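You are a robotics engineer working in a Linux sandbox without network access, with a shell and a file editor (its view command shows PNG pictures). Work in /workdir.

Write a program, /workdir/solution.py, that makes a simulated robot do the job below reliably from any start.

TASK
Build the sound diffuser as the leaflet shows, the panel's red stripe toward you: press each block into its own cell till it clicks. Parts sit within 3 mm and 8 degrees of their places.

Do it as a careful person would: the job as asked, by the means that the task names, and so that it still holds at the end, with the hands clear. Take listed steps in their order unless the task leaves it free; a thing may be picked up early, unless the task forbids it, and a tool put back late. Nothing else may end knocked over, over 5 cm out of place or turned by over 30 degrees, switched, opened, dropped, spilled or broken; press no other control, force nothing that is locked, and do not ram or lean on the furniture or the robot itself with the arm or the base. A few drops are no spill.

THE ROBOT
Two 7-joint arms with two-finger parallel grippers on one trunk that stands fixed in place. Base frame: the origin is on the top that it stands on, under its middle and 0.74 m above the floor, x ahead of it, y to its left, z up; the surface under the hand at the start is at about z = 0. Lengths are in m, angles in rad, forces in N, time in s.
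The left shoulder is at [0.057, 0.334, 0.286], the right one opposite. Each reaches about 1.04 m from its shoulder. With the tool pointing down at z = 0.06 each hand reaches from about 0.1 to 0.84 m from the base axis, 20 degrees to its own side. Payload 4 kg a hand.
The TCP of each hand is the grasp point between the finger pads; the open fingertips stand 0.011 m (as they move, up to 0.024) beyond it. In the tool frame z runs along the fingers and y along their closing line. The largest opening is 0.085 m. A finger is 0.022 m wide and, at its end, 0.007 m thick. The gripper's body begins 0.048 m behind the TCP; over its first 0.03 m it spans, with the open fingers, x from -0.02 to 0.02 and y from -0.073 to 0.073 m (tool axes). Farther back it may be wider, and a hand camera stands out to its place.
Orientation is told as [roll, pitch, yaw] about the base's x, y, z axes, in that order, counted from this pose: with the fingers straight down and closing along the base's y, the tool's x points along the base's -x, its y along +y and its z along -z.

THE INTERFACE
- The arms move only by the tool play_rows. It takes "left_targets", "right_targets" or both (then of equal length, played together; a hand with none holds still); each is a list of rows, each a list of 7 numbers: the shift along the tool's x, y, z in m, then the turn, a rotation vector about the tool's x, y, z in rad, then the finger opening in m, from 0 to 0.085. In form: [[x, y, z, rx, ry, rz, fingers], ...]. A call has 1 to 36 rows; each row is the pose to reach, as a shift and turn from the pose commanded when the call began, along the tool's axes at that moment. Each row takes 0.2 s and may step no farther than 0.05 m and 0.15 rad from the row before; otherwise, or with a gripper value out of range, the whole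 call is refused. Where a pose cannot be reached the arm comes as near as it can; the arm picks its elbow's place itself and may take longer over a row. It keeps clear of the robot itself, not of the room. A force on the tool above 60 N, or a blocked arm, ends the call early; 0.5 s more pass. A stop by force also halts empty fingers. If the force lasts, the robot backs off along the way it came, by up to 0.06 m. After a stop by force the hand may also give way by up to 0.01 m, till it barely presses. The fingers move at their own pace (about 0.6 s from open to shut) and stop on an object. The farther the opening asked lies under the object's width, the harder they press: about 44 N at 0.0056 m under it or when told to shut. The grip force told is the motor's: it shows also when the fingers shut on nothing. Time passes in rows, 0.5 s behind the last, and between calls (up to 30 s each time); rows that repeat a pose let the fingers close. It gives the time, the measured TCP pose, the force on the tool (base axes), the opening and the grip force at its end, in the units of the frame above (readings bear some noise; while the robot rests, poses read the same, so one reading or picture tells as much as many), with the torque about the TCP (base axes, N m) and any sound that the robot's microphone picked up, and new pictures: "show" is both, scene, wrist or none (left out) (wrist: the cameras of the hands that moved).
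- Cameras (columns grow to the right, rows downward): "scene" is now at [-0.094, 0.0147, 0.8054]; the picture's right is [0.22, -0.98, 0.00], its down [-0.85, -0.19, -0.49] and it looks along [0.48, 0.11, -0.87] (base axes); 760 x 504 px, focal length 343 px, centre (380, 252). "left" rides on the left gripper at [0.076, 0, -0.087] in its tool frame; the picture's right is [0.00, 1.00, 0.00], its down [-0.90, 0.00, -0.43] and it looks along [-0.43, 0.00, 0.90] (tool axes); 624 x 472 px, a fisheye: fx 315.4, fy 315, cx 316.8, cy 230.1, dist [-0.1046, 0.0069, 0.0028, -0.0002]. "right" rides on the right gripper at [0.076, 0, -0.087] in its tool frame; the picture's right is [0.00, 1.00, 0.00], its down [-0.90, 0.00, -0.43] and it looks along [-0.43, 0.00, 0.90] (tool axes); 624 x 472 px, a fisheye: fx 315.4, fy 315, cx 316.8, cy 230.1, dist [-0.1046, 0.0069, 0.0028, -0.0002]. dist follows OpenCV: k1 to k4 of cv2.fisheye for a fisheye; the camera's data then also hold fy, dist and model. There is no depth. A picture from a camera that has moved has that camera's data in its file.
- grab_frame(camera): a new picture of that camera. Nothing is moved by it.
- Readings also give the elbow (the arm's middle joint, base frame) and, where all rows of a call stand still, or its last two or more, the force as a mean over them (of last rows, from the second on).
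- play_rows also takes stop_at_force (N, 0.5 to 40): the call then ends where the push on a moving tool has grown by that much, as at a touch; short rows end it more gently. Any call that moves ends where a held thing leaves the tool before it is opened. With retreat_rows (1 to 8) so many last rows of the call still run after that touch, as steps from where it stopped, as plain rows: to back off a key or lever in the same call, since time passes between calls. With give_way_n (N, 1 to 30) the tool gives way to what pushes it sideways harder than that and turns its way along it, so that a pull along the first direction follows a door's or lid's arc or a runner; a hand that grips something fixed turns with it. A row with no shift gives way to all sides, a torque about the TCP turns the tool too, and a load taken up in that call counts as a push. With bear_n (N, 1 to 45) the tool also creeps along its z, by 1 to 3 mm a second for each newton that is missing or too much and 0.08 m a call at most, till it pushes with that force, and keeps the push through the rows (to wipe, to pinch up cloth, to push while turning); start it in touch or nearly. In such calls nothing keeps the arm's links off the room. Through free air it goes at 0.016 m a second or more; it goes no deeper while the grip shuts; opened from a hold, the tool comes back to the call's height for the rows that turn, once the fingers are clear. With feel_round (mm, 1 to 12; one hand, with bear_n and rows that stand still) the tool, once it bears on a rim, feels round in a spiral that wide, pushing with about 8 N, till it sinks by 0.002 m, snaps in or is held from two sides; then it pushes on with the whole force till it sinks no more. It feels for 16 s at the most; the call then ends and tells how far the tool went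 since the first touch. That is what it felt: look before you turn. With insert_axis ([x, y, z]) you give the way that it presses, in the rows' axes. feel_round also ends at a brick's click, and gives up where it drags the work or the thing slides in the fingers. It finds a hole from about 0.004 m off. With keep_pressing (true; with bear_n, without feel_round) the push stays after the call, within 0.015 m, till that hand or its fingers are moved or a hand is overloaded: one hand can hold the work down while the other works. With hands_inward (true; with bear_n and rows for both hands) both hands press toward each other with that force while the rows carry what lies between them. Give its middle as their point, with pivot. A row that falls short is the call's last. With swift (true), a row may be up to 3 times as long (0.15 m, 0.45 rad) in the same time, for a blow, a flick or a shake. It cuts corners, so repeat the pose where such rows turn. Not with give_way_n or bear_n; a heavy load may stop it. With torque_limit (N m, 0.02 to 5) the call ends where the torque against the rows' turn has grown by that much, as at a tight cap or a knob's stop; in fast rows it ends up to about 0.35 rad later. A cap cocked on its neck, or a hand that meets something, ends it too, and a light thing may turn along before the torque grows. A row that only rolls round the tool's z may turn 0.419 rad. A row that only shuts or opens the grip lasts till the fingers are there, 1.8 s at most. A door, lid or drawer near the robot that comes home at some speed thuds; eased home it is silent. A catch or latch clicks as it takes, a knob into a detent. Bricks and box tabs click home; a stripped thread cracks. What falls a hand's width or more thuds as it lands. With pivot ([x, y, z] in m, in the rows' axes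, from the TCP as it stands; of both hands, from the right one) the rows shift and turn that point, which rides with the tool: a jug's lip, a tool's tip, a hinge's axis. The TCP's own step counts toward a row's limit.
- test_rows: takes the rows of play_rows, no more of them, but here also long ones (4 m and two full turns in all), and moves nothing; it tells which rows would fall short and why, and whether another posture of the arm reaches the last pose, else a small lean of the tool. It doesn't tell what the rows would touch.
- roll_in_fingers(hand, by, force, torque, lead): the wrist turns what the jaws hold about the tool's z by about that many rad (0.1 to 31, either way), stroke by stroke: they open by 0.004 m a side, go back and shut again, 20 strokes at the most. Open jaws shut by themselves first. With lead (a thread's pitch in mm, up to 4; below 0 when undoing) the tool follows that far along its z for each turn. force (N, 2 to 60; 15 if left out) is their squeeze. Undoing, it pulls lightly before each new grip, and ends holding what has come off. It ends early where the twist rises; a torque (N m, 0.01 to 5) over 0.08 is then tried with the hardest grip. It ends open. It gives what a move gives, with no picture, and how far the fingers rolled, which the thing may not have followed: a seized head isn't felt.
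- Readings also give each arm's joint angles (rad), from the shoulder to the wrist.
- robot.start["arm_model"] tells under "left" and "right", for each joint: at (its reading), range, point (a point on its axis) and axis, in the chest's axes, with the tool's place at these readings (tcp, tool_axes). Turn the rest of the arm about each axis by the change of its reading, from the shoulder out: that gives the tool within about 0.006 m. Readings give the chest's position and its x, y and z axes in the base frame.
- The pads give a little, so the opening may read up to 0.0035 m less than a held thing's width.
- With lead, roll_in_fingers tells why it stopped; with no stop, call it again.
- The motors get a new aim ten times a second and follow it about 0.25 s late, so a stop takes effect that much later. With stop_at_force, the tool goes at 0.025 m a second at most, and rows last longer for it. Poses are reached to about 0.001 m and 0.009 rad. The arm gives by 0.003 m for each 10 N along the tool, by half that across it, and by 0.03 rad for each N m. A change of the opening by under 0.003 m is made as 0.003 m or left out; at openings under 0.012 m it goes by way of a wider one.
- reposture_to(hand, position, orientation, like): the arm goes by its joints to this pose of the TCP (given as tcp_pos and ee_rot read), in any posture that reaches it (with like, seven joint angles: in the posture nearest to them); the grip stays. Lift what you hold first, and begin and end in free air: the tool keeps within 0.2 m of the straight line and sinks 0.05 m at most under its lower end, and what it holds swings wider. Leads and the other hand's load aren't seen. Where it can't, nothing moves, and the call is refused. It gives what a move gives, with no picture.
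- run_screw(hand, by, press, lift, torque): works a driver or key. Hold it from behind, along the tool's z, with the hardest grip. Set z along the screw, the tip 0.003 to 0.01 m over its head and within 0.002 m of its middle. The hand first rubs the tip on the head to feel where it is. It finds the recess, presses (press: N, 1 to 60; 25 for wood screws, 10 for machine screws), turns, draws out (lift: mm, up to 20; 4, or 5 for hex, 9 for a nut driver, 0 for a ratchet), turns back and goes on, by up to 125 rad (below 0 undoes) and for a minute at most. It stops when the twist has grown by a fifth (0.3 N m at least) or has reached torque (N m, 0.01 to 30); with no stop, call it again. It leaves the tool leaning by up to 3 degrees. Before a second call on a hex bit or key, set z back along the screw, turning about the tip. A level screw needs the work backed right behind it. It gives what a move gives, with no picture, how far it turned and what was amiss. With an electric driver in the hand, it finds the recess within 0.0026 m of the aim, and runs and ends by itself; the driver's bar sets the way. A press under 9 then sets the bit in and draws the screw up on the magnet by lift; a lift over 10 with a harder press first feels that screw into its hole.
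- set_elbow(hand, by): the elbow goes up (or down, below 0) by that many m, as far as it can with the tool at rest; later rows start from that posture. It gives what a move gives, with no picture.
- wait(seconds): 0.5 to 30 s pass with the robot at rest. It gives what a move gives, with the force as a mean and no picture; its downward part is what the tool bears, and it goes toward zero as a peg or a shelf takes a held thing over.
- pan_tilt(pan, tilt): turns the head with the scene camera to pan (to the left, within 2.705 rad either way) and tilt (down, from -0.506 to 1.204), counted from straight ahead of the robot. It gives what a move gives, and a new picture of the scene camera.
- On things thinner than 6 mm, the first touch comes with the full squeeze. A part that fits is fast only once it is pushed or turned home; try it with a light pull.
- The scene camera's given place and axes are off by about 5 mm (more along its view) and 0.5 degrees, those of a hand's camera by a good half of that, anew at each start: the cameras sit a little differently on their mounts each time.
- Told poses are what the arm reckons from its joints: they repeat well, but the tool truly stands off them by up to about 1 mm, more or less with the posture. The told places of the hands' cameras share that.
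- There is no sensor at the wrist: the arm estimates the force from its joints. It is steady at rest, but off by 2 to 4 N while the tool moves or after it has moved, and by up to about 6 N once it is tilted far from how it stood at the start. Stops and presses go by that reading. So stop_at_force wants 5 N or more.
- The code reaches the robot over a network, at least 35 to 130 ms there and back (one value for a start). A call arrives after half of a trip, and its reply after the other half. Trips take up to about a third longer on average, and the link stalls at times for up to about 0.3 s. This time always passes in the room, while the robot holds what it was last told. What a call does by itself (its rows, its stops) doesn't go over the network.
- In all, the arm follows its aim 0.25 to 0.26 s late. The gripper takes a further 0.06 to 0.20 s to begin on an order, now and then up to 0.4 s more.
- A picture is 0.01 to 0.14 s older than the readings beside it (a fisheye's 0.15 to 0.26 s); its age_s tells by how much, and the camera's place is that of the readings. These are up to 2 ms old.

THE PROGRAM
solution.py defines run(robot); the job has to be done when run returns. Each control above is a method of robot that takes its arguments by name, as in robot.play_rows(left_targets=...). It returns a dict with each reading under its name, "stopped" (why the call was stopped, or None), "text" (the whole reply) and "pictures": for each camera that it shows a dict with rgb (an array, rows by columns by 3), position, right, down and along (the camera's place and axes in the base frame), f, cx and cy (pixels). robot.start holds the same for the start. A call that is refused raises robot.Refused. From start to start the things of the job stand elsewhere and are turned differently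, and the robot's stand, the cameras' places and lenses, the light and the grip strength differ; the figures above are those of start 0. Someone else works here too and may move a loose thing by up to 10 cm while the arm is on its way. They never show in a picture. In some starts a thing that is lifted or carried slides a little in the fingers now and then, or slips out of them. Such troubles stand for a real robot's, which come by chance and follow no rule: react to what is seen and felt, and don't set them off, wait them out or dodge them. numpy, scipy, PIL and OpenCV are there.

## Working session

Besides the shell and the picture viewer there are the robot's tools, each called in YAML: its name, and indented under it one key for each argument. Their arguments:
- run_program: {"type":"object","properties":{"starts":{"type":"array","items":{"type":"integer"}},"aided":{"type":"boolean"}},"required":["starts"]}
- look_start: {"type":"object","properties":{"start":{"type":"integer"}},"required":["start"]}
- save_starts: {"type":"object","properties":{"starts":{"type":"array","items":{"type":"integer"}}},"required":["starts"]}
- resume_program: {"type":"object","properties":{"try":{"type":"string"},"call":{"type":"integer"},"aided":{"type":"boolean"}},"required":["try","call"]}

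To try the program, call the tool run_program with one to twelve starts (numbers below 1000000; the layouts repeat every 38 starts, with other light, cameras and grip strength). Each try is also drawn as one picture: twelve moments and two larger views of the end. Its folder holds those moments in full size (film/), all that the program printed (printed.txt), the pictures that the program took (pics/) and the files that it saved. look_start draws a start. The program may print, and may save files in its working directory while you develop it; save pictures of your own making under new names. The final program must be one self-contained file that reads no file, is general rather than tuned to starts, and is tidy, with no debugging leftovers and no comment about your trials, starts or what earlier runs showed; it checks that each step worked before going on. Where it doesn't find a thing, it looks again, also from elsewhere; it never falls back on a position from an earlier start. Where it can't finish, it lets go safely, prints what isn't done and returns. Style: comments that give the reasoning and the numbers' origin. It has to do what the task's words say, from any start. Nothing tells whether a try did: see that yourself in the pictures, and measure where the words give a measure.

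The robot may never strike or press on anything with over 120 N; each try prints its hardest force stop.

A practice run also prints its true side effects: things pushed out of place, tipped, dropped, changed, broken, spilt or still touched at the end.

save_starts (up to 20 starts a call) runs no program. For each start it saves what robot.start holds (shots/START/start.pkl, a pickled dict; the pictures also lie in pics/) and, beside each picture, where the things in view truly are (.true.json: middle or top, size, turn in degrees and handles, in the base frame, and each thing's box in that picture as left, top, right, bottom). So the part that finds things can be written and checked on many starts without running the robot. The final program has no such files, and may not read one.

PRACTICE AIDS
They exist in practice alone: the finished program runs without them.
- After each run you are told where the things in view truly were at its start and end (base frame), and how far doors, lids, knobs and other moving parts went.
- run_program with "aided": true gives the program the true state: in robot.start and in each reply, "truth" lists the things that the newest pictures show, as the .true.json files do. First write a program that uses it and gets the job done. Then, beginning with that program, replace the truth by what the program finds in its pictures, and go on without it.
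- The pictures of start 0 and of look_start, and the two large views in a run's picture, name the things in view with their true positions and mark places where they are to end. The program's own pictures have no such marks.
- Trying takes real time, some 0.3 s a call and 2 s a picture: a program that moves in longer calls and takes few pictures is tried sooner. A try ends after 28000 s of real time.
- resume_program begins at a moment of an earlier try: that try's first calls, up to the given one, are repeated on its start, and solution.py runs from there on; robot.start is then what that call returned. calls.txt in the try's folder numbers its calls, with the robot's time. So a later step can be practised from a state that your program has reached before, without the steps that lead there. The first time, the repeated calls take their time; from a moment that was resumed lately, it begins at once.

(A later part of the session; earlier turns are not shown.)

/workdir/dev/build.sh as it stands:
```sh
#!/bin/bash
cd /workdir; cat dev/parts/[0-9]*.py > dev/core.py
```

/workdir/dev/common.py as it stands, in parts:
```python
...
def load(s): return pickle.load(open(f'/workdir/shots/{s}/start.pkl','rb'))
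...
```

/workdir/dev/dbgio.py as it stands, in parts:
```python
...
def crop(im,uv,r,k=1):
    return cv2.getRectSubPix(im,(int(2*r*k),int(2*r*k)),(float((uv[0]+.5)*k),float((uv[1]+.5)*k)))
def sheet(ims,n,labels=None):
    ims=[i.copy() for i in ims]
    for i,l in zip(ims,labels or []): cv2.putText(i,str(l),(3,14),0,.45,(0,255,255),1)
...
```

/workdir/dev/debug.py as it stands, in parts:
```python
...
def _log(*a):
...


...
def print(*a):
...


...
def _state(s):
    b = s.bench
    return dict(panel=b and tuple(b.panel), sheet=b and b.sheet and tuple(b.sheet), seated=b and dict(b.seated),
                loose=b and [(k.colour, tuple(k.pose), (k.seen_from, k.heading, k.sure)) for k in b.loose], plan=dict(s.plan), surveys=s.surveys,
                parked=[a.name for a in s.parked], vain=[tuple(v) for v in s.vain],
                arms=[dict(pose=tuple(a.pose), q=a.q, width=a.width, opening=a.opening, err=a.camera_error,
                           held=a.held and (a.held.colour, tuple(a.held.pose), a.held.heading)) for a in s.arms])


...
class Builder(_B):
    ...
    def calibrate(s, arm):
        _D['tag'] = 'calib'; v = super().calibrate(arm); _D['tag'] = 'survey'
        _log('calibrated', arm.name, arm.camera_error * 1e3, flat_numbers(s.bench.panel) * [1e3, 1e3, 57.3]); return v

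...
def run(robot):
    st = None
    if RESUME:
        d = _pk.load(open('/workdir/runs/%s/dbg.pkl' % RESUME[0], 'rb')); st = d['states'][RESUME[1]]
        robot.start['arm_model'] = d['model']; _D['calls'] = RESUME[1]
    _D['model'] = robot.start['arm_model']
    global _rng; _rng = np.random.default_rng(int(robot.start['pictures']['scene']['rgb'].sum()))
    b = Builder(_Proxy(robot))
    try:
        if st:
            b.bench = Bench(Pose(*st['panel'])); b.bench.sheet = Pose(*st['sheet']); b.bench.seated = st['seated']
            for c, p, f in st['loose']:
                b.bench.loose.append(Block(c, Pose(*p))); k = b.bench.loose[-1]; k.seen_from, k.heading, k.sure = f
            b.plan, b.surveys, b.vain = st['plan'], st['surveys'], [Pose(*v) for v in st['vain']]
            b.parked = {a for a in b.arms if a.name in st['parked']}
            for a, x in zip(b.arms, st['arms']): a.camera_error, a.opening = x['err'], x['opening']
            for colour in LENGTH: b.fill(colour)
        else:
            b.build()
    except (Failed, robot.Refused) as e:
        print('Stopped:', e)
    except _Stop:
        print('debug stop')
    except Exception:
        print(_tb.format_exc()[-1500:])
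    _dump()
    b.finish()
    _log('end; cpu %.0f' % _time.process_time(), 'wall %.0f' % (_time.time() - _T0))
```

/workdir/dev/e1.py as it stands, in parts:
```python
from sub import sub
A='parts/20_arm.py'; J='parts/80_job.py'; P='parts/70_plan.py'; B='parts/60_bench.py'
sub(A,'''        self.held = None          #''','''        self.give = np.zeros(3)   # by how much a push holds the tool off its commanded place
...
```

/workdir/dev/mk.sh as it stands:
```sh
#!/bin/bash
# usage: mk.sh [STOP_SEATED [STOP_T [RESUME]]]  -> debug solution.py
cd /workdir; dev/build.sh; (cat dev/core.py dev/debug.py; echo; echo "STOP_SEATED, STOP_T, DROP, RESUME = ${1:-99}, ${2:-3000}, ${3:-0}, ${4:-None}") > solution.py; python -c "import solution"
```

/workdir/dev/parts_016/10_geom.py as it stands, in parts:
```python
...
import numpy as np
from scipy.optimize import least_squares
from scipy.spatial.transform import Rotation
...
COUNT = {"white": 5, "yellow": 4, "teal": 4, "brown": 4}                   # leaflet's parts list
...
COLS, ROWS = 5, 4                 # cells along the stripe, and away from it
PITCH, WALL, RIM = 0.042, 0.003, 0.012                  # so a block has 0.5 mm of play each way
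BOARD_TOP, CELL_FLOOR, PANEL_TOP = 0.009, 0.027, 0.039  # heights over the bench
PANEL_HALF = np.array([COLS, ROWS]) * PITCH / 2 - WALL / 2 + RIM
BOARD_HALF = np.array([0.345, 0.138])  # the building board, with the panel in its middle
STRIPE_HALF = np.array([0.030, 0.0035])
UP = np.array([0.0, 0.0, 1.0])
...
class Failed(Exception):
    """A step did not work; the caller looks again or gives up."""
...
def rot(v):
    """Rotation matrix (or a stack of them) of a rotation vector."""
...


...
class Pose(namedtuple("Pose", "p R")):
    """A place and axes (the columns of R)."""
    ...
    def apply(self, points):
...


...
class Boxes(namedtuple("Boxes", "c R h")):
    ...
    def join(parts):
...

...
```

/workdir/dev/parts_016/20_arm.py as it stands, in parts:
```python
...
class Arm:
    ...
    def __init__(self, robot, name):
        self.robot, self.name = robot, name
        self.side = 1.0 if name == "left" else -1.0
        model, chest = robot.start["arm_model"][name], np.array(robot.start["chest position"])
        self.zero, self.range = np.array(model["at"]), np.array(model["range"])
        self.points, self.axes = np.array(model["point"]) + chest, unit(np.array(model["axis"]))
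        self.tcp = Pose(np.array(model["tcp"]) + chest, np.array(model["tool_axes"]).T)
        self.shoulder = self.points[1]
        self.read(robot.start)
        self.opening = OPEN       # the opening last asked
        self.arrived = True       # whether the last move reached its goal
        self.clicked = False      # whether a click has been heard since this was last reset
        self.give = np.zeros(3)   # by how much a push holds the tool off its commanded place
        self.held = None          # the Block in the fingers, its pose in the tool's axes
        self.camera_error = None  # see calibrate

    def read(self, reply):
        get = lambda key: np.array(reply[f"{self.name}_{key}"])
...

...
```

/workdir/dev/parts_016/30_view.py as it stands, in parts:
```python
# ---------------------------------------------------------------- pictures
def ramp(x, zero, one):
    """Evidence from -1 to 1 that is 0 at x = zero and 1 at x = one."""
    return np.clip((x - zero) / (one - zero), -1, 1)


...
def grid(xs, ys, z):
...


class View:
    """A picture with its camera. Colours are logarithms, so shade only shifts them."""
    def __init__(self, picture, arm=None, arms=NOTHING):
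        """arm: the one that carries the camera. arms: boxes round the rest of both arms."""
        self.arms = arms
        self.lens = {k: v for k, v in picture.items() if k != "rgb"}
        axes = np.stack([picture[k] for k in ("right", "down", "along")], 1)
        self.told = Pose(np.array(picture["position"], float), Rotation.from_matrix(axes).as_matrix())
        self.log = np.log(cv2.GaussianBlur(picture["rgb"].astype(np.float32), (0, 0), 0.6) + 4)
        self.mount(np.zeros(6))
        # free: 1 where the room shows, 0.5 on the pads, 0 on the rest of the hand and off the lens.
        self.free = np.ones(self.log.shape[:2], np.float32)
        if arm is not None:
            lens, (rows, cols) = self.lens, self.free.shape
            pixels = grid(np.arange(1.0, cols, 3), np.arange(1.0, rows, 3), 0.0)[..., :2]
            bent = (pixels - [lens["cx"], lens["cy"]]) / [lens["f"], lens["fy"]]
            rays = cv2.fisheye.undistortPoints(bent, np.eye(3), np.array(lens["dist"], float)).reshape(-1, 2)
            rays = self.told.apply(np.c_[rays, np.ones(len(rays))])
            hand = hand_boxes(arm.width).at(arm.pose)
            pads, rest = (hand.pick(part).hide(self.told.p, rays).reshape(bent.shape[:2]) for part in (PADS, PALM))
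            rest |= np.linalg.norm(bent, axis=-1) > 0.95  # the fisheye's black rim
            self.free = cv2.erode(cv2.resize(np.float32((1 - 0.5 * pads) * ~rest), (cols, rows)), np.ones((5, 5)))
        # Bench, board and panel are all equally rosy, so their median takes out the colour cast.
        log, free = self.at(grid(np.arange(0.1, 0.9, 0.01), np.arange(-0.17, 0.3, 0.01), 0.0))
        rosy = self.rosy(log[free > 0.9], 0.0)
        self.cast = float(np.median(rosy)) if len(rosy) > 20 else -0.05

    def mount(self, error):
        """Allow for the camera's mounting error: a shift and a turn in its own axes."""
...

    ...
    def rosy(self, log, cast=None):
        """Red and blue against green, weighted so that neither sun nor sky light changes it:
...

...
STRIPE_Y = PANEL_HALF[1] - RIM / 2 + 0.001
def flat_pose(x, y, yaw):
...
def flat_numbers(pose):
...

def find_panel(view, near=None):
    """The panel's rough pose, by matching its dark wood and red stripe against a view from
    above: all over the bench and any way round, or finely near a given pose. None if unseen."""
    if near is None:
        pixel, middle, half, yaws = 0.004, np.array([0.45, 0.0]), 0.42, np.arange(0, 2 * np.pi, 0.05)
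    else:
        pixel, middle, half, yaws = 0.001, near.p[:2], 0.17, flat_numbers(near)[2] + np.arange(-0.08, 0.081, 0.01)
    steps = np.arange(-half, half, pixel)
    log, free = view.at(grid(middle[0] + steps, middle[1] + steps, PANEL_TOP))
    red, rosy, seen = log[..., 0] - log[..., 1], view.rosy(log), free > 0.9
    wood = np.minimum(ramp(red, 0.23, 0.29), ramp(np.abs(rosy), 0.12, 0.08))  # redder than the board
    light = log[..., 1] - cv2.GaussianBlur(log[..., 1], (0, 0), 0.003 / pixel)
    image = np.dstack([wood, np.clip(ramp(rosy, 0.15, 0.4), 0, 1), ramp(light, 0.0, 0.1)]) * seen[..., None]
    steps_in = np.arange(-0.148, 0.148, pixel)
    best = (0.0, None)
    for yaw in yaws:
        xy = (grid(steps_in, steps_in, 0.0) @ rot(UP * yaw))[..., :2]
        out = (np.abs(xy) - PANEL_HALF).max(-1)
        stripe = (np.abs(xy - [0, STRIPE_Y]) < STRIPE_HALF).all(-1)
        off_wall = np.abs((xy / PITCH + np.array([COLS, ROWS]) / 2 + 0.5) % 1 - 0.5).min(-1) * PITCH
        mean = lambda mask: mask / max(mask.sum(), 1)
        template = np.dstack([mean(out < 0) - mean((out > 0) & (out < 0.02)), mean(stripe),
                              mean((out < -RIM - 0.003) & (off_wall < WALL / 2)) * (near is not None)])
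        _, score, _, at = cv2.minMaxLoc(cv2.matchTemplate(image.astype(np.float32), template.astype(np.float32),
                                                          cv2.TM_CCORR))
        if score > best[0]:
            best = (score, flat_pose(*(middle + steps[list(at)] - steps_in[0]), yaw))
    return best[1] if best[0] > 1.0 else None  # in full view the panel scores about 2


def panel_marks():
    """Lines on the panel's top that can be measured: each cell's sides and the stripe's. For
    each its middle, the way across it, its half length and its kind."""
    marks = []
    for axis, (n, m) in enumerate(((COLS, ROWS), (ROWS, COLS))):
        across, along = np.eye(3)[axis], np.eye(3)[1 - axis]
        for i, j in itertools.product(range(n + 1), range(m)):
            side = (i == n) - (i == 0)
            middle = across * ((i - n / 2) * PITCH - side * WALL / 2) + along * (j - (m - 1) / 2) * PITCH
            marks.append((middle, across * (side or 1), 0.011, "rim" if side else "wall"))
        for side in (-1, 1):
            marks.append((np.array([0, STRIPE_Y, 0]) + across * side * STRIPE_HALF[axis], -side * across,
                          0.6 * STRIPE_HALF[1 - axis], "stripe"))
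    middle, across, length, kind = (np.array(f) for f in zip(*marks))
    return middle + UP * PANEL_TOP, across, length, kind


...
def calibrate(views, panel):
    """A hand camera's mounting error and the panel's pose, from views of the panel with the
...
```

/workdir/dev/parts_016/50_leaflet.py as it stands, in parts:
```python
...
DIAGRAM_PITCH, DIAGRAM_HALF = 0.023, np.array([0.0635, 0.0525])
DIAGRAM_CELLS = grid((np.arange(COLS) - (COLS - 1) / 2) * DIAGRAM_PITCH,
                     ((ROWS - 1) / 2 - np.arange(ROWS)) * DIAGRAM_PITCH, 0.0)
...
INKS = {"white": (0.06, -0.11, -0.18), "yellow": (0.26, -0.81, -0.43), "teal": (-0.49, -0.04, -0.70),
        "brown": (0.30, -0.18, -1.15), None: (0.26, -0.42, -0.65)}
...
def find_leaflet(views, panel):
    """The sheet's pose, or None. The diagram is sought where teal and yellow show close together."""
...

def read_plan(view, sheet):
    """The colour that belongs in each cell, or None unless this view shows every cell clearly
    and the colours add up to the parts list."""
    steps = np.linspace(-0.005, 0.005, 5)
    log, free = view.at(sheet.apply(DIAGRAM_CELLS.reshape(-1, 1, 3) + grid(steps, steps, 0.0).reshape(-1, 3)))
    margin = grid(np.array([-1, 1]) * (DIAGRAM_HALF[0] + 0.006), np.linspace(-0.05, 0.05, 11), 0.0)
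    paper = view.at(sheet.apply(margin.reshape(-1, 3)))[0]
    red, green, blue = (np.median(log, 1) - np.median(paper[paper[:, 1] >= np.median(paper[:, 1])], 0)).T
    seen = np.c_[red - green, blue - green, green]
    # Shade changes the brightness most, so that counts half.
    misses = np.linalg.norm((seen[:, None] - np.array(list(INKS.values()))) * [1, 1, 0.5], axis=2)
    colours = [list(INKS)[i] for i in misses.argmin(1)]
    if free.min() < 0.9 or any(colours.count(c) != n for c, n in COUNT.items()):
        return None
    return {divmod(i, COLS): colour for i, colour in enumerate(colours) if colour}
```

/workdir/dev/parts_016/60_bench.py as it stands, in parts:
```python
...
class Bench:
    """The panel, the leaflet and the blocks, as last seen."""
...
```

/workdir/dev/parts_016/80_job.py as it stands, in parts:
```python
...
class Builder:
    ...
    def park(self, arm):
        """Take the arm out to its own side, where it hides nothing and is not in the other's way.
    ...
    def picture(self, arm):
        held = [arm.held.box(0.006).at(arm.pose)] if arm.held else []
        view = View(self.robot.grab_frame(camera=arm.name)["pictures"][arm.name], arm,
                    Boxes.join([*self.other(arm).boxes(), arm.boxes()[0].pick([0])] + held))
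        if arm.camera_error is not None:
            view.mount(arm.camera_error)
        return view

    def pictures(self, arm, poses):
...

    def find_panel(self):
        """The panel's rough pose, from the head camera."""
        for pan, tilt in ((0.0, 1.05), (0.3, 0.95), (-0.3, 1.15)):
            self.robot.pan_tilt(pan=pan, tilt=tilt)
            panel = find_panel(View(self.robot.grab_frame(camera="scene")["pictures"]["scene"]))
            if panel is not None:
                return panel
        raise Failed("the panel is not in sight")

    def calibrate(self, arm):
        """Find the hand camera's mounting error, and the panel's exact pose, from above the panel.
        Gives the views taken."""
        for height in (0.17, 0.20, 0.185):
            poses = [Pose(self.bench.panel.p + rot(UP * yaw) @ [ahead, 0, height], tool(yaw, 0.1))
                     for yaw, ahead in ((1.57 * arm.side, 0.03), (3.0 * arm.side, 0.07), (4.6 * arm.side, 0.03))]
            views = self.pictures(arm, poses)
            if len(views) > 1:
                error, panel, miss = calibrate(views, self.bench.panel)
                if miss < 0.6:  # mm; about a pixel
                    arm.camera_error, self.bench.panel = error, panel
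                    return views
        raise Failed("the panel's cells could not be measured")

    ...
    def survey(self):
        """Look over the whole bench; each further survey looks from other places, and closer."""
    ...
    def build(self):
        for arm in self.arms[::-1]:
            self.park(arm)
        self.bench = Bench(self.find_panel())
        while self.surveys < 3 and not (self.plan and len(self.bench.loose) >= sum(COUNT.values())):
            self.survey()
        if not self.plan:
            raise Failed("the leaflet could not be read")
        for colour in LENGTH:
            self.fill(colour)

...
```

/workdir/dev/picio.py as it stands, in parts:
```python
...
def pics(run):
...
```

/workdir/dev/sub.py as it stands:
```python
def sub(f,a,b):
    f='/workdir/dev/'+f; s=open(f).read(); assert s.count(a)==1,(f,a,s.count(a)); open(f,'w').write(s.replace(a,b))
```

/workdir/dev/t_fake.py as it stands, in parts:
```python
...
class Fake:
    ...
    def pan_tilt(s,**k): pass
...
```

```bash
cd /workdir/dev && cat > e17.py <<'E'
from sub import sub
V='parts/30_view.py'
s=open(V).read()
a=s.index('def find_panel(view, near=None):'); b=s.index('def panel_marks():')
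new='''def find_panel(view, near=None):
    """The panel's rough pose, by matching its walls and its red stripe against a view from above: all
    over the bench and any way round, or finely near a given pose. None if unseen. Both are thin lines
    that are told by their surroundings alone, so the colour of the light does not matter."""
    if near is None:
        pixel, middle, half, yaws = 0.002, np.array([0.45, 0.0]), 0.42, np.arange(0, 2 * np.pi, 0.04)
    else:  # the head camera's error puts it off by up to 2 cm
        pixel, middle, half, yaws = 0.001, near.p[:2], 0.18, flat_numbers(near)[2] + np.arange(-0.08, 0.081, 0.01)
    steps = np.arange(-half, half, pixel)
    log, free = view.at(grid(middle[0] + steps, middle[1] + steps, PANEL_TOP))
    # The walls' tops are 0.1 or more brighter than what is round them, and the stripe 0.3 or more rosier.
    lighter = log[..., 1] - cv2.GaussianBlur(log[..., 1], (0, 0), 0.004 / pixel)
    rosier = cv2.morphologyEx(view.rosy(log), cv2.MORPH_TOPHAT, np.ones((int(0.016 / pixel) | 1,) * 2))
    image = np.float32(np.dstack([ramp(lighter, 0.0, 0.1), ramp(rosier, 0.0, 0.3)]) * (free > 0.9)[..., None])
    steps_in = np.arange(-0.148, 0.148, pixel)
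    best = (0.0, None)
    for yaw in yaws:
        xy = (grid(steps_in, steps_in, 0.0) @ rot(UP * yaw))[..., :2]
        off_wall = np.abs((xy / PITCH + np.array([COLS, ROWS]) / 2 + 0.5) % 1 - 0.5).min(-1) * PITCH
        walls = (np.abs(xy) < PANEL_HALF - RIM - 0.003).all(-1) & (off_wall < WALL / 2)
        stripe = (np.abs(xy - [0, STRIPE_Y]) < STRIPE_HALF).all(-1)
        template = np.float32(np.dstack([walls / walls.sum(), stripe / stripe.sum()]))
        _, score, _, at = cv2.minMaxLoc(cv2.matchTemplate(image, template, cv2.TM_CCORR))
        if score > best[0]:
            best = (score, flat_pose(*(middle + steps[list(at)] - steps_in[0]), yaw))
    return best[1] if best[0] > 1.2 else None  # each scores up to 1, and both have to show


def bench_tint(views, panel):
    """By how much a camera's colours are off an average camera's, judged by the bench beside the board."""
    places = panel.apply(grid(np.arange(-0.3, 0.3, 0.01), BOARD_HALF[1] + np.arange(0.02, 0.18, 0.01), 0.0))
    log = np.concatenate([log[free > 0.9] for log, free in (view.at(places) for view in views)])
    return np.median(log - log[:, 1:2], 0) - BENCH_HUE if len(log) > 50 else np.zeros(3)


'''
open(V,'w').write(s[:a]+new+s[b:])
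sub(V,'''        # Bench, board and panel are all equally rosy, so their median takes out the colour cast.
        log, free''','''        self.balance(np.zeros(3))

    def balance(self, tint):
        """Take out the camera's tint, so that the same limits for colours hold in any light."""
        self.log -= np.float32(tint)
        # Bench, board and panel are all equally rosy, so their median tells what cast is left.
        log, free''')
sub(V,'''# ---------------------------------------------------------------- pictures
''','''# ---------------------------------------------------------------- pictures
BENCH_HUE = np.array([0.01, 0.0, -0.09])  # the bench's colours against its green, in an average light and camera


''')
sub('parts/20_arm.py','''        self.camera_error = None  # see calibrate
''','''        self.camera_error = None  # see calibrate
        self.camera_tint = None   # see bench_tint
''')
L='parts/50_leaflet.py'
s=open(L).read(); a=s.index('def read_plan')
open(L,'w').write(s[:a]+'''def read_plan(view, sheet):
    """The colour that belongs in each cell: the parts list, shared out so that it fits the print best.
    None unless this view leaves no doubt about it."""
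    steps = np.linspace(-0.005, 0.005, 5)
    log, free = view.at(sheet.apply(DIAGRAM_CELLS.reshape(-1, 1, 3) + grid(steps, steps, 0.0).reshape(-1, 3)))
    margin = grid(np.array([-1, 1]) * (DIAGRAM_HALF[0] + 0.006), np.linspace(-0.05, 0.05, 11), 0.0)
    paper = view.at(sheet.apply(margin.reshape(-1, 3)))[0]
    red, green, blue = (np.median(log, 1) - np.median(paper[paper[:, 1] >= np.median(paper[:, 1])], 0)).T
    parts = list(Counter(COUNT).elements()) + [None] * (ROWS * COLS - sum(COUNT.values()))
    # A shadow can halve a cell's brightness and hardly changes its hue, so brightness counts little.
    seen = np.c_[red - green, blue - green, green]
    misses = np.linalg.norm((seen[:, None] - [INKS[part] for part in parts]) * [1, 1, 0.15], axis=2)
    order = linear_sum_assignment(misses)[1]
    colours, misses = [parts[i] for i in order], misses[:, order]
    own = np.diag(misses)
    swaps = (misses + misses.T - own - own[:, None])[[[a != b for a in colours] for b in colours]]
    # The most alike inks are 0.25 apart, so a swap costs up to 0.5. One hidden cell follows from the others.
    if free.min() < 0.9 or swaps.min() < 0.15 or np.sort(own)[-2] > 0.3:
        return None
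    return {divmod(i, COLS): colour for i, colour in enumerate(colours) if colour}


''')
sub('parts/10_geom.py','from scipy.optimize import least_squares','from scipy.optimize import least_squares, linear_sum_assignment')
J='parts/80_job.py'
sub(J,'''            view.mount(arm.camera_error)
        return view''','''            view.mount(arm.camera_error)
            view.balance(arm.camera_tint)
        return view''')
sub(J,'''                    arm.camera_error, self.bench.panel = error, panel
                    return views''','''                    arm.camera_error, arm.camera_tint, self.bench.panel = error, bench_tint(views, panel), panel
                    for view in views:
                        view.balance(arm.camera_tint)
                    return views''')
E
python e17.py && ./build.sh && tail -5 parts_016/50_leaflet.py | cat -A | tail -3 | cut -c1-60; cat dbgio.py; cat > t_early.py <<'E'
"""early phase from a run's saved pictures: panel, calibration, tint, leaflet"""
from picio import *
from core import *
import core, sys, os
np.set_printoptions(suppress=True,linewidth=200,precision=2)
PLAN='ybwt_bw_ytwtybwt_bwy'
rec=[]
_l=core.linear_sum_assignment
def lsa(m):
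    r=_l(m); o=r[1]; parts=list(Counter(COUNT).elements())+[None]*3; c=[parts[i] for i in o]; M=m[:,o]; own=np.diag(M)
    rec.append((''.join((x or '_')[0] for x in c)==PLAN,(M+M.T-own-own[:,None])[[[a!=b for a in c] for b in c]].min(),np.sort(own)[-2])); return r
core.linear_sum_assignment=lsa
runs=[r for r in sorted(os.listdir('../runs')) if r>'012' and r!='017_start77']
for run in runs[int(sys.argv[1])::2]:
    fs=[f for f in pics(run) if '/000_' not in f]
    P0=find_panel(view([f for f in fs if 'scene' in f][1])); V=[]; out=[]
    for cam,n in(('left',7),('right',6)):
        vs=[view(f) for f in fs if cam in f][:n]
        near=sum(find_panel(v,P0) is not None for v in vs[:3])
        e,P,miss=calibrate(vs[:3],P0); t=bench_tint(vs[:3],P)
        for v in vs: v.mount(e); v.balance(t)
        V+=vs; out.append('%d %.2f %s'%(near,miss,t[[0,2]]))
    s=find_leaflet(V,P); rec.clear(); R=[]
    for v in V:
        p=read_plan(v,s)
        if p: R.append('%s%.2f/%.2f'%('' if rec[-1][0] else 'WRONG',*rec[-1][1:]))
    print(run[4:],*out,(s.p[:2]*1e3).round(),*R,flush=True)
E
export OMP_NUM_THREADS=1 OPENBLAS_NUM_THREADS=1; (timeout 560 python t_early.py 0 > f0.log 2>&1 &  timeout 560 python t_early.py 1 > f1.log 2>&1; wait); cat f0.log f1.log | cut -c1-150
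```

```text
    return {divmod(i, COLS): colour for i, colour in enumera
$
$
from core import *
import pickle
np.set_printoptions(precision=1,suppress=True,linewidth=170)
class FA:
    def __init__(s,d): s.pose=Pose(*d['pose']); s.width=d['width']
def metas(run): return pickle.load(open(f'/workdir/runs/{run}/dbg.pkl','rb'))['meta']
def armof(m): return m['state']['arms'][m['arm']=='right']
def rgb(m): return cv2.imdecode(m['jpg'],1)
def mkview(m,err=None):
    a=armof(m); held=[Block(a['held'][0],Pose(*a['held'][1])).box(.006).at(Pose(*a['pose']))] if a['held'] else []
    v=View(dict(m['lens'],rgb=rgb(m)),FA(a),Boxes.join(held)); e=a['err'] if err is None else err
    if e is not None: v.mount(e)
    return v
def mkbench(m):
    st=m['state']; b=Bench(Pose(*st['panel'])); b.sheet=st['sheet'] and Pose(*st['sheet']); b.seated=dict(st['seated'])
    for c,p,f in st['loose']: b.loose.append(Block(c,Pose(*p))); k=b.loose[-1]; k.seen_from,k.heading,k.sure=f if isinstance(f,tuple) else (f,0,2)
    return b
def draw(view,blocks,k=1,col=(255,0,255),im=None):
    if im is None:
        im=np.clip(np.exp(view.log)-4,0,255).astype(np.uint8)[...,::-1].copy(); im=cv2.resize(im,None,fx=k,fy=k,interpolation=cv2.INTER_CUBIC)
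    for b in blocks:
        c=b.box().corners()[0]
        for e in EDGES:
            P=c[e[0]]+(c[e[1]]-c[e[0]])*np.linspace(0,1,5)[:,None]
            if ((P-view.pose.p)@view.pose.R[:,2]).min()<0.02: continue
            cv2.polylines(im,[np.round(((view.project(P)+.5)*k-.5)*16).astype(np.int32)],False,col,1,cv2.LINE_AA,4)
    return im
def crop(im,uv,r,k=1):
    return cv2.getRectSubPix(im,(int(2*r*k),int(2*r*k)),(float((uv[0]+.5)*k),float((uv[1]+.5)*k)))
def sheet(ims,n,labels=None):
    ims=[i.copy() for i in ims]
    for i,l in zip(ims,labels or []): cv2.putText(i,str(l),(3,14),0,.45,(0,255,255),1)
    while len(ims)%n: ims.append(np.zeros_like(ims[0]))
    cv2.imwrite('/workdir/dev/v.jpg',np.vstack([np.hstack(ims[i:i+n]) for i in range(0,len(ims),n)]),[1,90])
class _R:
    class Refused(Exception): pass
def dbg(run): return pickle.load(open(f'/workdir/runs/{run}/dbg.pkl','rb'))
def mkbuilder(st,start):
    import common
    R=_R(); R.start=common.load(start%38); b=Builder(R); b.bench=mkbench(dict(state=st))
    b.plan,b.surveys,b.vain=st['plan'],st['surveys'],[Pose(*v) for v in st['vain']]
    b.parked={a for a in b.arms if a.name in st['parked']}
    for a,x in zip(b.arms,st['arms']):
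        a.camera_error,a.opening,a.pose,a.q,a.width=x['err'],x['opening'],Pose(*x['pose']),x['q'],x['width']
        a.held=x['held'] and Block(x['held'][0],Pose(*x['held'][1]),*x['held'][2:])
    return b
start38 3 0.19 [-0.02  0.05] 3 0.22 [-0.02  0.03] [ 612. -231.] 0.41/0.11
start40 3 0.12 [-0.02 -0.01] 3 0.15 [-0.06 -0.03] [ 548. -212.] 0.42/0.06 0.39/0.17
start43 3 0.18 [ 0.01 -0.05] 3 0.15 [ 0.01 -0.04] [ 600. -239.] 0.30/0.20
start45 3 0.19 [ 0.01 -0.04] 3 0.15 [ 0.01 -0.03] [ 617. -227.] 0.36/0.14
start47 3 0.18 [0.01 0.01] 3 0.19 [0.01 0.01] [ 645. -226.] 0.41/0.15
start49 3 0.16 [0.01 0.03] 3 0.17 [-0.02  0.06] [ 626. -223.] 0.38/0.11
start51 3 0.18 [-0.04  0.07] 3 0.17 [-0.03  0.06] [ 630. -229.] 0.38/0.12
start53 3 0.15 [ 0.03 -0.03] 3 0.20 [-0.03  0.02] [ 643. -218.] 0.40/0.09
start55 3 0.20 [0.02 0.01] 3 0.12 [-0.02  0.01] [ 663. -231.] 0.43/0.12
start57 3 0.19 [ 0.02 -0.02] 3 0.17 [ 0.02 -0.01] [ 562. -234.] 0.38/0.07 0.47/0.08
start59 3 0.17 [ 0.02 -0.04] 3 0.20 [-0.03  0.  ] [ 643. -226.] 0.43/0.19
start61 3 0.16 [0.   0.01] 3 0.19 [-0.    0.02] [ 573. -220.] 0.45/0.04 0.43/0.14
start63 3 0.19 [0.01 0.01] 3 0.18 [-0.01 -0.  ] [ 667. -237.] 0.43/0.10
start65 3 0.16 [ 0.04 -0.03] 3 0.20 [ 0.04 -0.02] [ 590. -207.] 0.32/0.11 0.32/0.10
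start67 3 0.17 [0.02 0.03] 3 0.19 [-0.01  0.04] [ 655. -206.] 0.44/0.06
start69 3 0.18 [ 0.03 -0.03] 3 0.18 [ 0.04 -0.04] [ 546. -220.] 0.38/0.09 0.37/0.14
start71 3 0.17 [ 0.03 -0.07] 3 0.17 [ 0.03 -0.02] [ 546. -243.] 0.34/0.10 0.38/0.12
start73 3 0.21 [-0.02  0.01] 3 0.21 [ 0.05 -0.03] [ 639. -226.] 0.38/0.11
start75 3 0.18 [ 0.03 -0.01] 3 0.20 [ 0.04 -0.04] [ 616. -209.] 0.25/0.21
start78 3 0.19 [-0.01  0.03] 3 0.18 [ 0.01 -0.  ] [ 552. -210.] 0.46/0.04 0.38/0.20
start80 3 0.17 [-0.   -0.01] 3 0.17 [-0.02  0.  ] [ 586. -235.] 0.43/0.07 0.43/0.14
start82 3 0.16 [ 0.04 -0.04] 3 0.15 [ 0.04 -0.04] [ 632. -211.] 0.35/0.11 0.28/0.18
start39 3 0.19 [-0.02  0.  ] 3 0.18 [-0.03  0.  ] [ 532. -228.] 0.47/0.06 0.43/0.18
start42 3 0.17 [-0.06  0.01] 3 0.15 [ 0.01 -0.04] [ 586. -235.] 0.41/0.10 0.44/0.12
start44 3 0.16 [-0.03  0.02] 2 0.18 [-0.05  0.03] [ 633. -212.] 0.42/0.13
start46 3 0.16 [-0. -0.] 3 0.19 [-0.01  0.01] [ 658. -229.] 0.44/0.11
start48 3 0.18 [ 0.04 -0.04] 3 0.22 [ 0.01 -0.02] [ 535. -230.] 0.36/0.11 0.41/0.20
start50 3 0.18 [ 0.02 -0.01] 3 0.17 [ 0.04 -0.01] [ 658. -211.] 0.35/0.14
start52 3 0.16 [-0.05  0.04] 3 0.21 [-0.04  0.05] [ 684. -225.] 0.37/0.11
start54 3 0.15 [-0.04  0.05] 3 0.13 [-0.    0.04] [ 596. -241.] 0.38/0.14
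start56 3 0.16 [-0.01  0.02] 3 0.20 [-0.03  0.01] [ 568. -226.] 0.47/0.05 0.43/0.14
start58 3 0.17 [0.04 0.01] 3 0.19 [ 0.04 -0.03] [ 579. -218.] 0.40/0.04 0.43/0.06
start60 3 0.18 [ 0.06 -0.02] 3 0.17 [ 0.07 -0.01] [ 547. -235.] 0.25/0.24 0.25/0.16
start62 3 0.19 [-0.05  0.05] 3 0.14 [-0.05  0.04] [ 566. -238.] 0.37/0.08 0.33/0.22
start64 3 0.19 [-0.02  0.01] 3 0.16 [-0. -0.] [ 646. -207.] 0.37/0.11
start66 3 0.16 [ 0.01 -0.01] 3 0.20 [-0.02  0.02] [ 590. -220.] 0.42/0.03 0.41/0.12
start68 3 0.14 [-0.05  0.05] 3 0.21 [0.01 0.01] [ 599. -204.] 0.42/0.04 0.30/0.19
start70 3 0.13 [-0.06  0.06] 3 0.22 [-0.07  0.05] [ 640. -235.] 0.37/0.09
start72 3 0.12 [0.   0.03] 3 0.21 [ 0.02 -0.  ] [ 675. -233.] 0.47/0.09
start74 3 0.06 [-0.01  0.02] 3 0.15 [-0.01  0.02] [ 564. -235.] 0.48/0.04 0.47/0.10
start76 3 0.23 [-0.01  0.04] 3 0.27 [ 0.02 -0.01] [ 611. -229.] 0.46/0.08
start79 3 0.18 [-0.03  0.02] 3 0.18 [-0.01 -0.  ] [ 618. -216.] 0.45/0.12
start81 3 0.17 [0.01 0.02] 3 0.23 [0.   0.02] [ 599. -238.] 0.33/0.15
```

```bash
cd /workdir/dev && cat > e18.py <<'E'
from sub import sub
L='parts/50_leaflet.py'
sub(L,'''    # A shadow can halve a cell's brightness and hardly changes its hue, so brightness counts little.
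    seen = np.c_[red - green, blue - green, green]
    misses = np.linalg.norm((seen[:, None] - [INKS[part] for part in parts]) * [1, 1, 0.15], axis=2)
    order = linear_sum_assignment(misses)[1]
''','''    seen, inks = np.c_[red - green, blue - green, green], np.array([INKS[part] for part in parts])
    for _ in range(2):
        # A shadow can halve a cell's brightness and hardly changes its hue, so brightness counts little.
        misses = np.linalg.norm((seen[:, None] - inks) * [1, 1, 0.15], axis=2)
        order = linear_sum_assignment(misses)[1]
        seen -= np.median(seen - inks[order], 0)  # dazzling paper is a poor white, which shifts all cells alike
''')
J='parts/80_job.py'
sub(J,'''    def find_panel(self):
        """The panel's rough pose, from the head camera."""
        for pan, tilt in ((0.0, 1.05), (0.3, 0.95), (-0.3, 1.15)):
            self.robot.pan_tilt(pan=pan, tilt=tilt)
            panel = find_panel(View(self.robot.grab_frame(camera="scene")["pictures"]["scene"]))
            if panel is not None:
                return panel
        raise Failed("the panel is not in sight")
''','''    def first_look(self):
        """Find the panel with the head camera; the hand cameras then confirm it and look over the bench."""
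        for pan, tilt in ((0.0, 1.05), (0.3, 0.95), (-0.3, 1.15)):
            for arm in self.arms[::-1]:
                self.park(arm)
            self.robot.pan_tilt(pan=pan, tilt=tilt)
            panel = find_panel(View(self.robot.grab_frame(camera="scene")["pictures"]["scene"]))
            if panel is not None:
                self.bench = Bench(panel)
                try:
                    return self.survey()
                except Failed as error:
                    print("Looking again:", error)
        raise Failed("the panel was not found")
''')
sub(J,'''        for arm in self.arms[::-1]:
            self.park(arm)
        self.bench = Bench(self.find_panel())
        while''','''        self.first_look()
        while''')
D='debug.py'
sub(D,"err=a.camera_error,","err=a.camera_error, tint=a.camera_tint,")
sub(D,"a.camera_error, a.opening = x['err'], x['opening']","a.camera_error, a.camera_tint, a.opening = x['err'], x['tint'], x['opening']")
sub(D,"_log('calibrated', arm.name, arm.camera_error * 1e3,","_log('calibrated', arm.name, arm.camera_error * 1e3, arm.camera_tint * 100,")
sub('dbgio.py',"    if e is not None: v.mount(e)\n","    if e is not None: v.mount(e)\n    if a.get('tint') is not None: v.balance(a['tint'])\n")
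E
python e18.py && ./build.sh; grep -n "find_panel\|calibrate\|camera_error" t_fake.py | cut -c1-200
export OMP_NUM_THREADS=1 OPENBLAS_NUM_THREADS=1; (timeout 560 python t_early.py 0 > f0.log 2>&1 &  timeout 560 python t_early.py 1 > f1.log 2>&1; wait); cat f0.log f1.log | sed 's/ .*\]//' | tr '\n' ';'
```

```text
54:    def find_panel(s): return Pose(*s.L[0])
75:core.calibrate=lambda v,p,*a:(np.zeros(6),p,0.1)
start38 0.48/0.08;start40 0.44/0.05 0.47/0.12;start43 0.39/0.14;start45 0.41/0.13;start47 0.43/0.15;start49 0.41/0.11;start51 0.44/0.11;start53 0.41/0.08;start55 0.44/0.10;start57 0.48/0.02 0.49/0.09;start59 0.47/0.16;start61 0.47/0.04 0.48/0.12;start63 0.48/0.08;start65 0.39/0.04 0.37/0.11;start67 0.49/0.05;start69 0.45/0.06 0.47/0.09;start71 0.45/0.05 0.47/0.08;start73 0.42/0.12;start75 0.42/0.11;start78 0.48/0.03 0.47/0.17;start80 0.49/0.04 0.47/0.10;start82 0.40/0.08 0.42/0.09;start39 0.48/0.06 0.49/0.14;start42 0.49/0.07 0.45/0.13;start44 0.46/0.10;start46 0.47/0.09;start48 0.47/0.06 0.47/0.18;start50 0.43/0.13;start52 0.47/0.06;start54 0.44/0.12;start56 0.47/0.05 0.49/0.12;start58 0.46/0.02 0.49/0.04;start60 0.42/0.12 0.39/0.10;start62 0.47/0.03 0.48/0.15;start64 0.40/0.10;start66 0.44/0.03 0.44/0.09;start68 0.46/0.03 0.38/0.18;start70 0.39/0.10;start72 0.49/0.09;start74 0.48/0.03 0.48/0.10;start76 0.48/0.09;start79 0.45/0.10;start81 0.37/0.13;
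```

```bash
cd /workdir/dev && cat > t_ext.py <<'E'
import pickle,numpy as np,cv2
from PIL import Image
o=[r for r in pickle.load(open('cols.pkl','rb')) if r['s']>=1000]
F={}
for r in o:
    d=F.setdefault(r['s'],{}); b=r['bench']; h=np.median(b-b[:,1:2],0)
    im=np.array(Image.open(f"../shots/{r['s']}/pics/000_{r['cam']}.png").convert('RGB')).astype(np.float32)
    g=im[...,1]; c=g[120:330,200:420]
    if r['cam']!='scene':
        d.setdefault('warm',[]).append(h[0]-h[2]); d.setdefault('green',[]).append(h[0]+.74*h[2])
        d.setdefault('bright',[]).append(np.exp(np.median(b[:,1])))
        d.setdefault('noise',[]).append(np.median(np.abs(c-cv2.GaussianBlur(c,(0,0),1))))
        e=np.abs(cv2.Laplacian(cv2.GaussianBlur(c,(0,0),.7),-1)); e2=np.abs(cv2.Laplacian(cv2.GaussianBlur(c,(0,0),2),-1))
        d.setdefault('sharp',[]).append(np.percentile(e,99.5)/np.percentile(e2,99.5))
        d.setdefault('sat',[]).append((b[:,1]>np.log(250)).mean())
    else:
        a=np.concatenate([b[:,1]]); d['contrast']=[np.percentile(a,90)-np.percentile(a,10)]; a=r['board'][:,1]; d['bcontrast']=[np.percentile(a,90)-np.percentile(a,10)]
for k in('warm','green','bright','noise','sharp','sat','contrast','bcontrast'):
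    lo=sorted((round(float(min(d[k])),2),s) for s,d in F.items())[:4]; hi=sorted((round(float(max(d[k])),2),s) for s,d in F.items())[-4:]
    print(k,lo,hi)
S=Image.new('RGB',(190*10,126*10))
for i in range(100): S.paste(Image.open(f'../shots/{1000+i}/pics/000_scene.png').convert('RGB').crop((190,50,570,400)).resize((190,126),Image.LANCZOS),(190*(i%10),126*(i//10)))
S.save('v.jpg',quality=85)
E
python t_ext.py
```

```text
warm [(-0.05, 1001), (-0.04, 1027), (-0.02, 1005), (-0.02, 1064)] [(0.26, 1017), (0.27, 1016), (0.27, 1063), (0.3, 1031)]
green [(-0.1, 1004), (-0.1, 1075), (-0.09, 1007), (-0.09, 1022)] [(-0.0, 1046), (-0.0, 1060), (0.01, 1094), (0.04, 1031)]
bright [(126.74, 1020), (128.41, 1084), (138.48, 1002), (140.27, 1056)] [(251.38, 1010), (256.99, 1081), (257.11, 1027), (258.61, 1013)]
noise [(0.44, 1045), (0.45, 1054), (0.47, 1056), (0.48, 1013)] [(1.79, 1073), (1.89, 1036), (1.92, 1044), (2.04, 1011)]
sharp [(2.56, 1064), (2.66, 1022), (2.68, 1043), (2.72, 1037)] [(5.11, 1020), (5.18, 1049), (5.28, 1045), (5.96, 1012)]
sat [(0.0, 1000), (0.0, 1001), (0.0, 1002), (0.0, 1003)] [(0.58, 1010), (0.62, 1027), (0.75, 1081), (0.99, 1013)]
contrast [(0.03, 1001), (0.03, 1022), (0.03, 1069), (0.04, 1050)] [(0.26, 1017), (0.26, 1045), (0.27, 1086), (0.3, 1008)]
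bcontrast [(0.14, 1023), (0.14, 1083), (0.21, 1087), (0.21, 1088)] [(0.85, 1002), (0.91, 1041), (0.99, 1079), (1.04, 1040)]
```

View /workdir/dev/v.jpg

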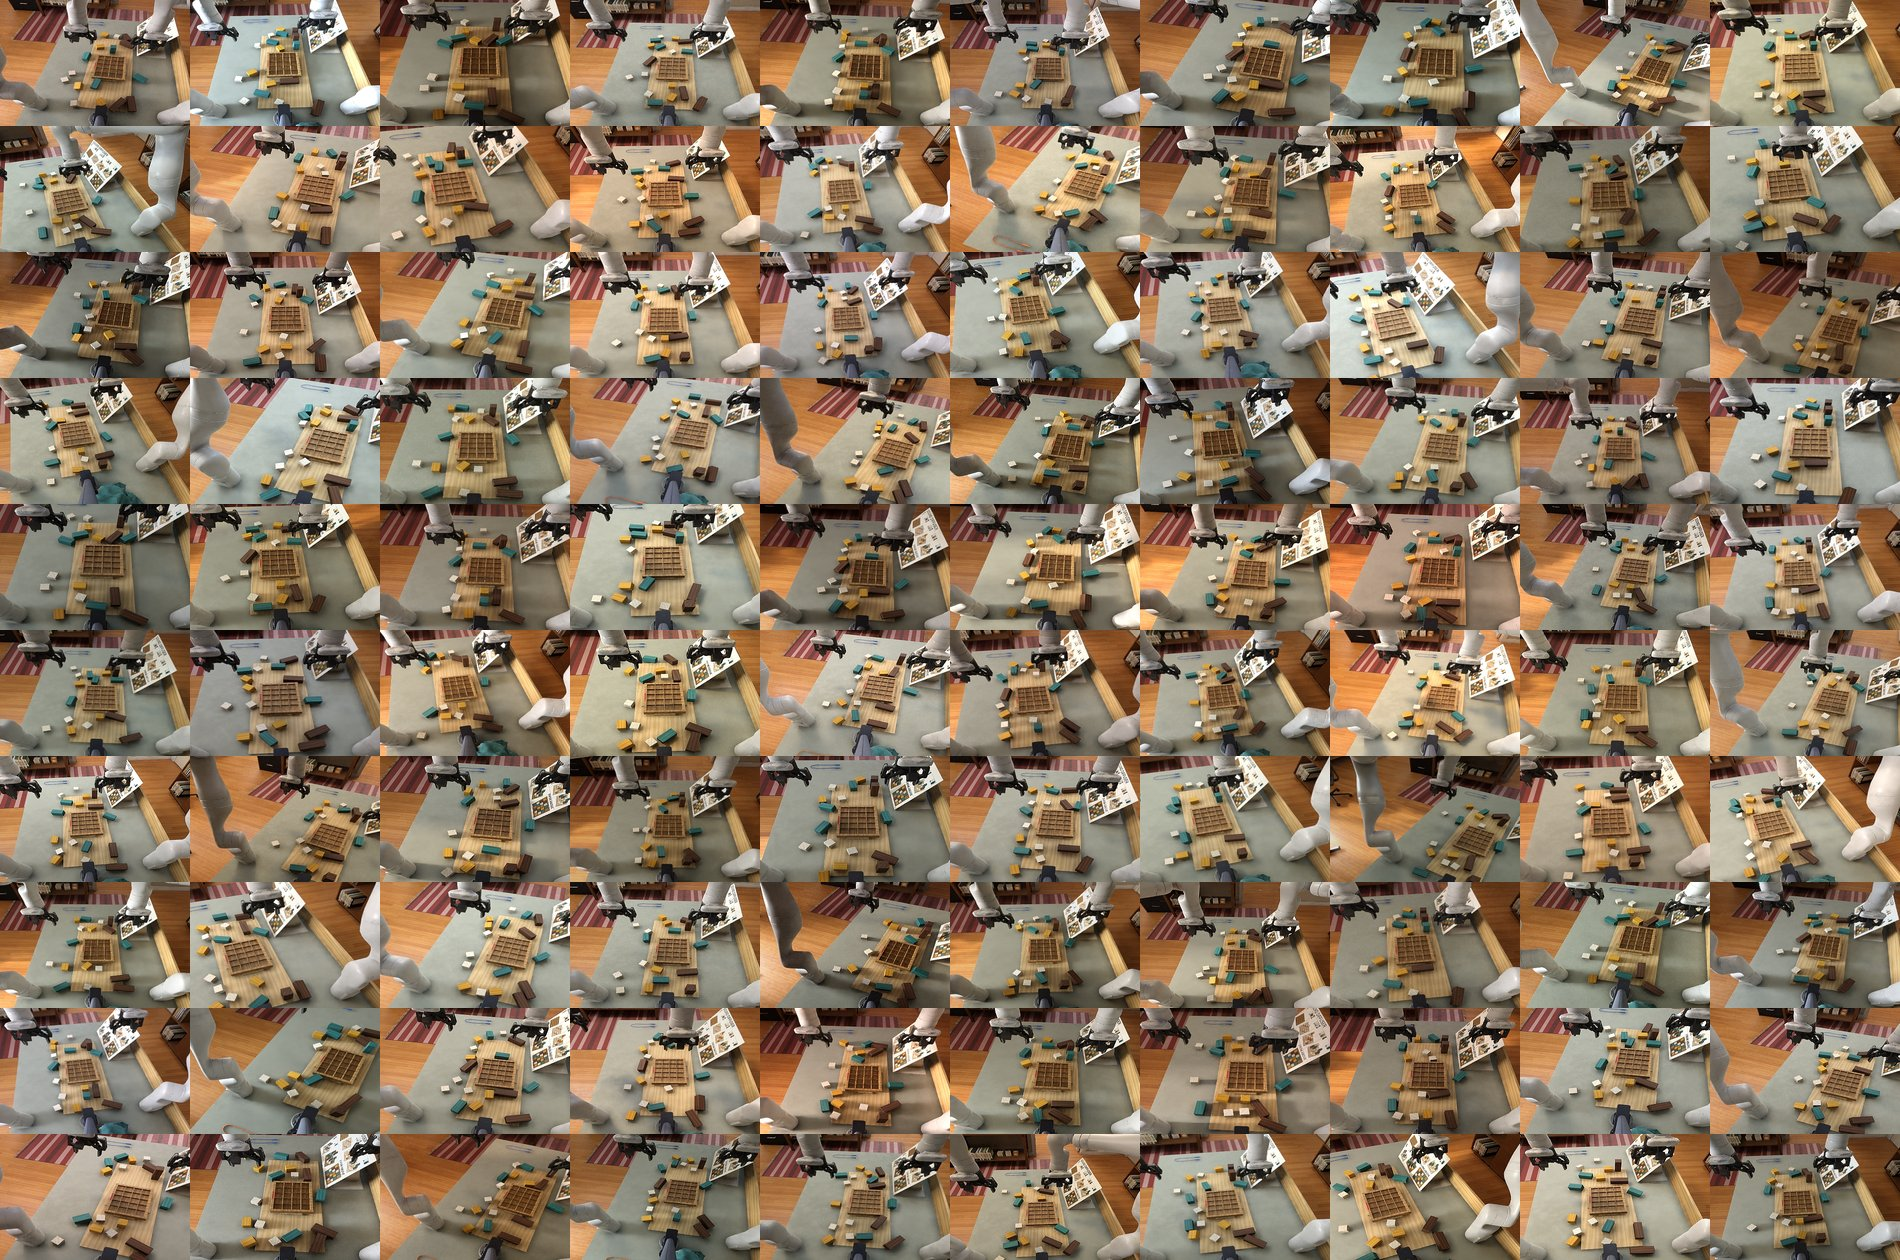

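```bash
cd /workdir/dev && python - <<'E'
from sub import sub
sub('parts/30_view.py','''    log = np.concatenate([log[free > 0.9] for log, free in (view.at(places) for view in views)])
''','''    log = np.concatenate([log[free > 0.9] for log, free in (view.at(places) for view in views)])
    log = log[log.max(1) < np.log(250)]  # dazzling parts have lost their hue
''')
s=open('t_fake.py').read()
print(s[s.index('class'):][:3800])
E
```

```text
class Fake:
    class Refused(Exception): pass
    def __init__(s,start):
        s.start=start; s.r={k:v for k,v in start.items() if k not in('pictures','arm_model')}; s.k={n:Arm(s,n) for n in('left','right')}; s.t=0; s.calls=0; s.B=None; s.w={}
    def play_rows(s,show=None,**kw):
        n='left' if 'left_targets' in kw else 'right'; rows=np.array(kw[n+'_targets']); a=s.k[n]
        d=np.diff(np.vstack([np.zeros(7),rows]),axis=0)
        assert len(rows)<=36 and np.linalg.norm(d[:,:3],axis=1).max()<=.05 and np.linalg.norm(d[:,3:6],axis=1).max()<=.15,(d,)
        base=a.pose; poses=[base@Pose(r[:3],rot(r[3:6])) for r in rows]
        r=dict(s.r); r['stopped']=None
        st=kw.get('stop_at_force'); arm=next(x for x in s.B.arms if x.name==n)
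        if st and arm.held:
            fl=CELL_FLOOR if s.B.bench.over_panel(poses[-1].p) and abs(arm.held.pose.R[2,2])>.9 else None
            if fl is None and st<8:
                b=s.B.bench; fl=1e-9+BOARD_TOP*bool((np.abs(b.panel.inv().apply((poses[-1]@arm.held.pose).p)[:2])<BOARD_HALF).all())
            if fl:
                poses=[p.shifted(UP*max(0,fl-arm.held.box().at(p).corners()[...,2].min())) for p in poses]; r['stopped']='touch'
                if st>18: r['heard']='snap'
        q=a.q
        for p in poses:
            save=a.range.copy(); a.range=save+[-.1,.1]; res=a.follow(q,[p]); a.range=save
            if res is None: print('   !! falls short',n,p.p); break
            q=res[0]; a.pose=p
        a.q=q
        r[n+'_tcp_pos']=a.pose.p; r[n+'_ee_rot']=Rotation.from_matrix(a.pose.R@DOWN_R).as_euler('xyz'); r[n+'_joint angles']=q
        r[n+'_gripper_width']=max(rows[-1][6],s.w.get(n,0)) if rows[-1][6]<s.w.get(n,0) else rows[-1][6]
        s.t+=.6+(np.linalg.norm(d[:,:3],axis=1).clip(.005,9).sum()/.025 if st else .2*len(rows)); s.calls+=1
        s.r={k:v for k,v in r.items() if k!='heard'}; return r
    def reposture_to(s,hand,position,orientation,like):
        a=s.k[hand]; g=Pose(np.array(position),Rotation.from_euler('xyz',orientation).as_matrix()@DOWN_R); q=np.array(like)
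        q=a.follow(q,line(a.forward(q)[0],g))[0]
        if VERB: print('  reposture',hand,a.q,q)
        a.q,a.pose=q,g; s.t+=8; s.nr=getattr(s,'nr',0)+1
        s.r[hand+'_tcp_pos']=g.p; s.r[hand+'_ee_rot']=np.array(orientation); s.r[hand+'_joint angles']=q
        return s.r
    def set_elbow(s,hand,by):
        a=s.k[hand]; z=a.forward(a.q)[1][3][2]+by
        def f(q):
            p,pts,_=a.forward(q); return np.r_[p.p-a.pose.p,rotvec(p.R@a.pose.R.T),pts[3][2]-z]
        a.q=least_squares(f,a.q).x; s.t+=2; s.ne=getattr(s,'ne',0)+1; s.r[hand+'_joint angles']=a.q
        return s.r
    def pan_tilt(s,**k): pass
VERB='-v' in sys.argv
class B(Builder):
    def picture(s,arm): s.np=getattr(s,'np',0)+1; return None
    def find_panel(s): return Pose(*s.L[0])
    def read_leaflet(s,views):
        s.bench.sheet=Pose(*s.L[1]); s.plan=PLAN
        if s.surveys==0: s.bench.loose=[Block(c,Pose(*p),1e-6*(np.sign(p[1][2,2]) if abs(p[1][2,2])>.7 else s.rng.choice([-1,1]))) for c,p in s.L[2]]
    def check_load(s,arm): s.picture(arm); arm.held.heading+=2*np.sign(arm.held.heading); return type('V',(),dict(arms=Boxes.spans([])))
    def take(s,arm,g):
        s.robot.w[arm.name]=g.width
        if VERB: print('  take',arm.name,g.block.colour,g.block.pose.p,'h%d cost %.1f'%(g.handlings,g.cost),'z',g.pose.R[:,2],'t %.0f cpu %.0f'%(s.robot.t,time.process_time()-s.t0))
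        s.nt=getattr(s,'nt',0)+1
        super().take(arm,g)
    def empty_cells(s,c):
        return super().empty_cells(c) if any(b.colour==c for b in s.bench.loose) or any(a.held for a in s.arms) else []
    def let_go(s,arm,*a): s.robot.w[arm.name]=0; super().let_go(arm,*a)
    def park(s,arm):
        if arm not in s.parked: s.npark=getattr(s,
```

```bash
cd /workdir/dev && python - <<'E'
from sub import sub
sub('t_fake.py',"    def find_panel(s): return Pose(*s.L[0])\n","""    def first_look(s):
        for arm in s.arms[::-1]: s.park(arm)
        s.bench=Bench(Pose(*s.L[0])); s.survey()
    def calibrate(s,arm): arm.camera_error=np.zeros(6); return []
""")
E
./build.sh; timeout 300 python t_fake.py 4 2>&1 | tail -2 | cut -c1-200; ./mk.sh
```

```text
4 seated 17 takes 35 parks 5 pics 103 rep 2 elb 29 calls 414 t 1011 cpu 32 {}
```

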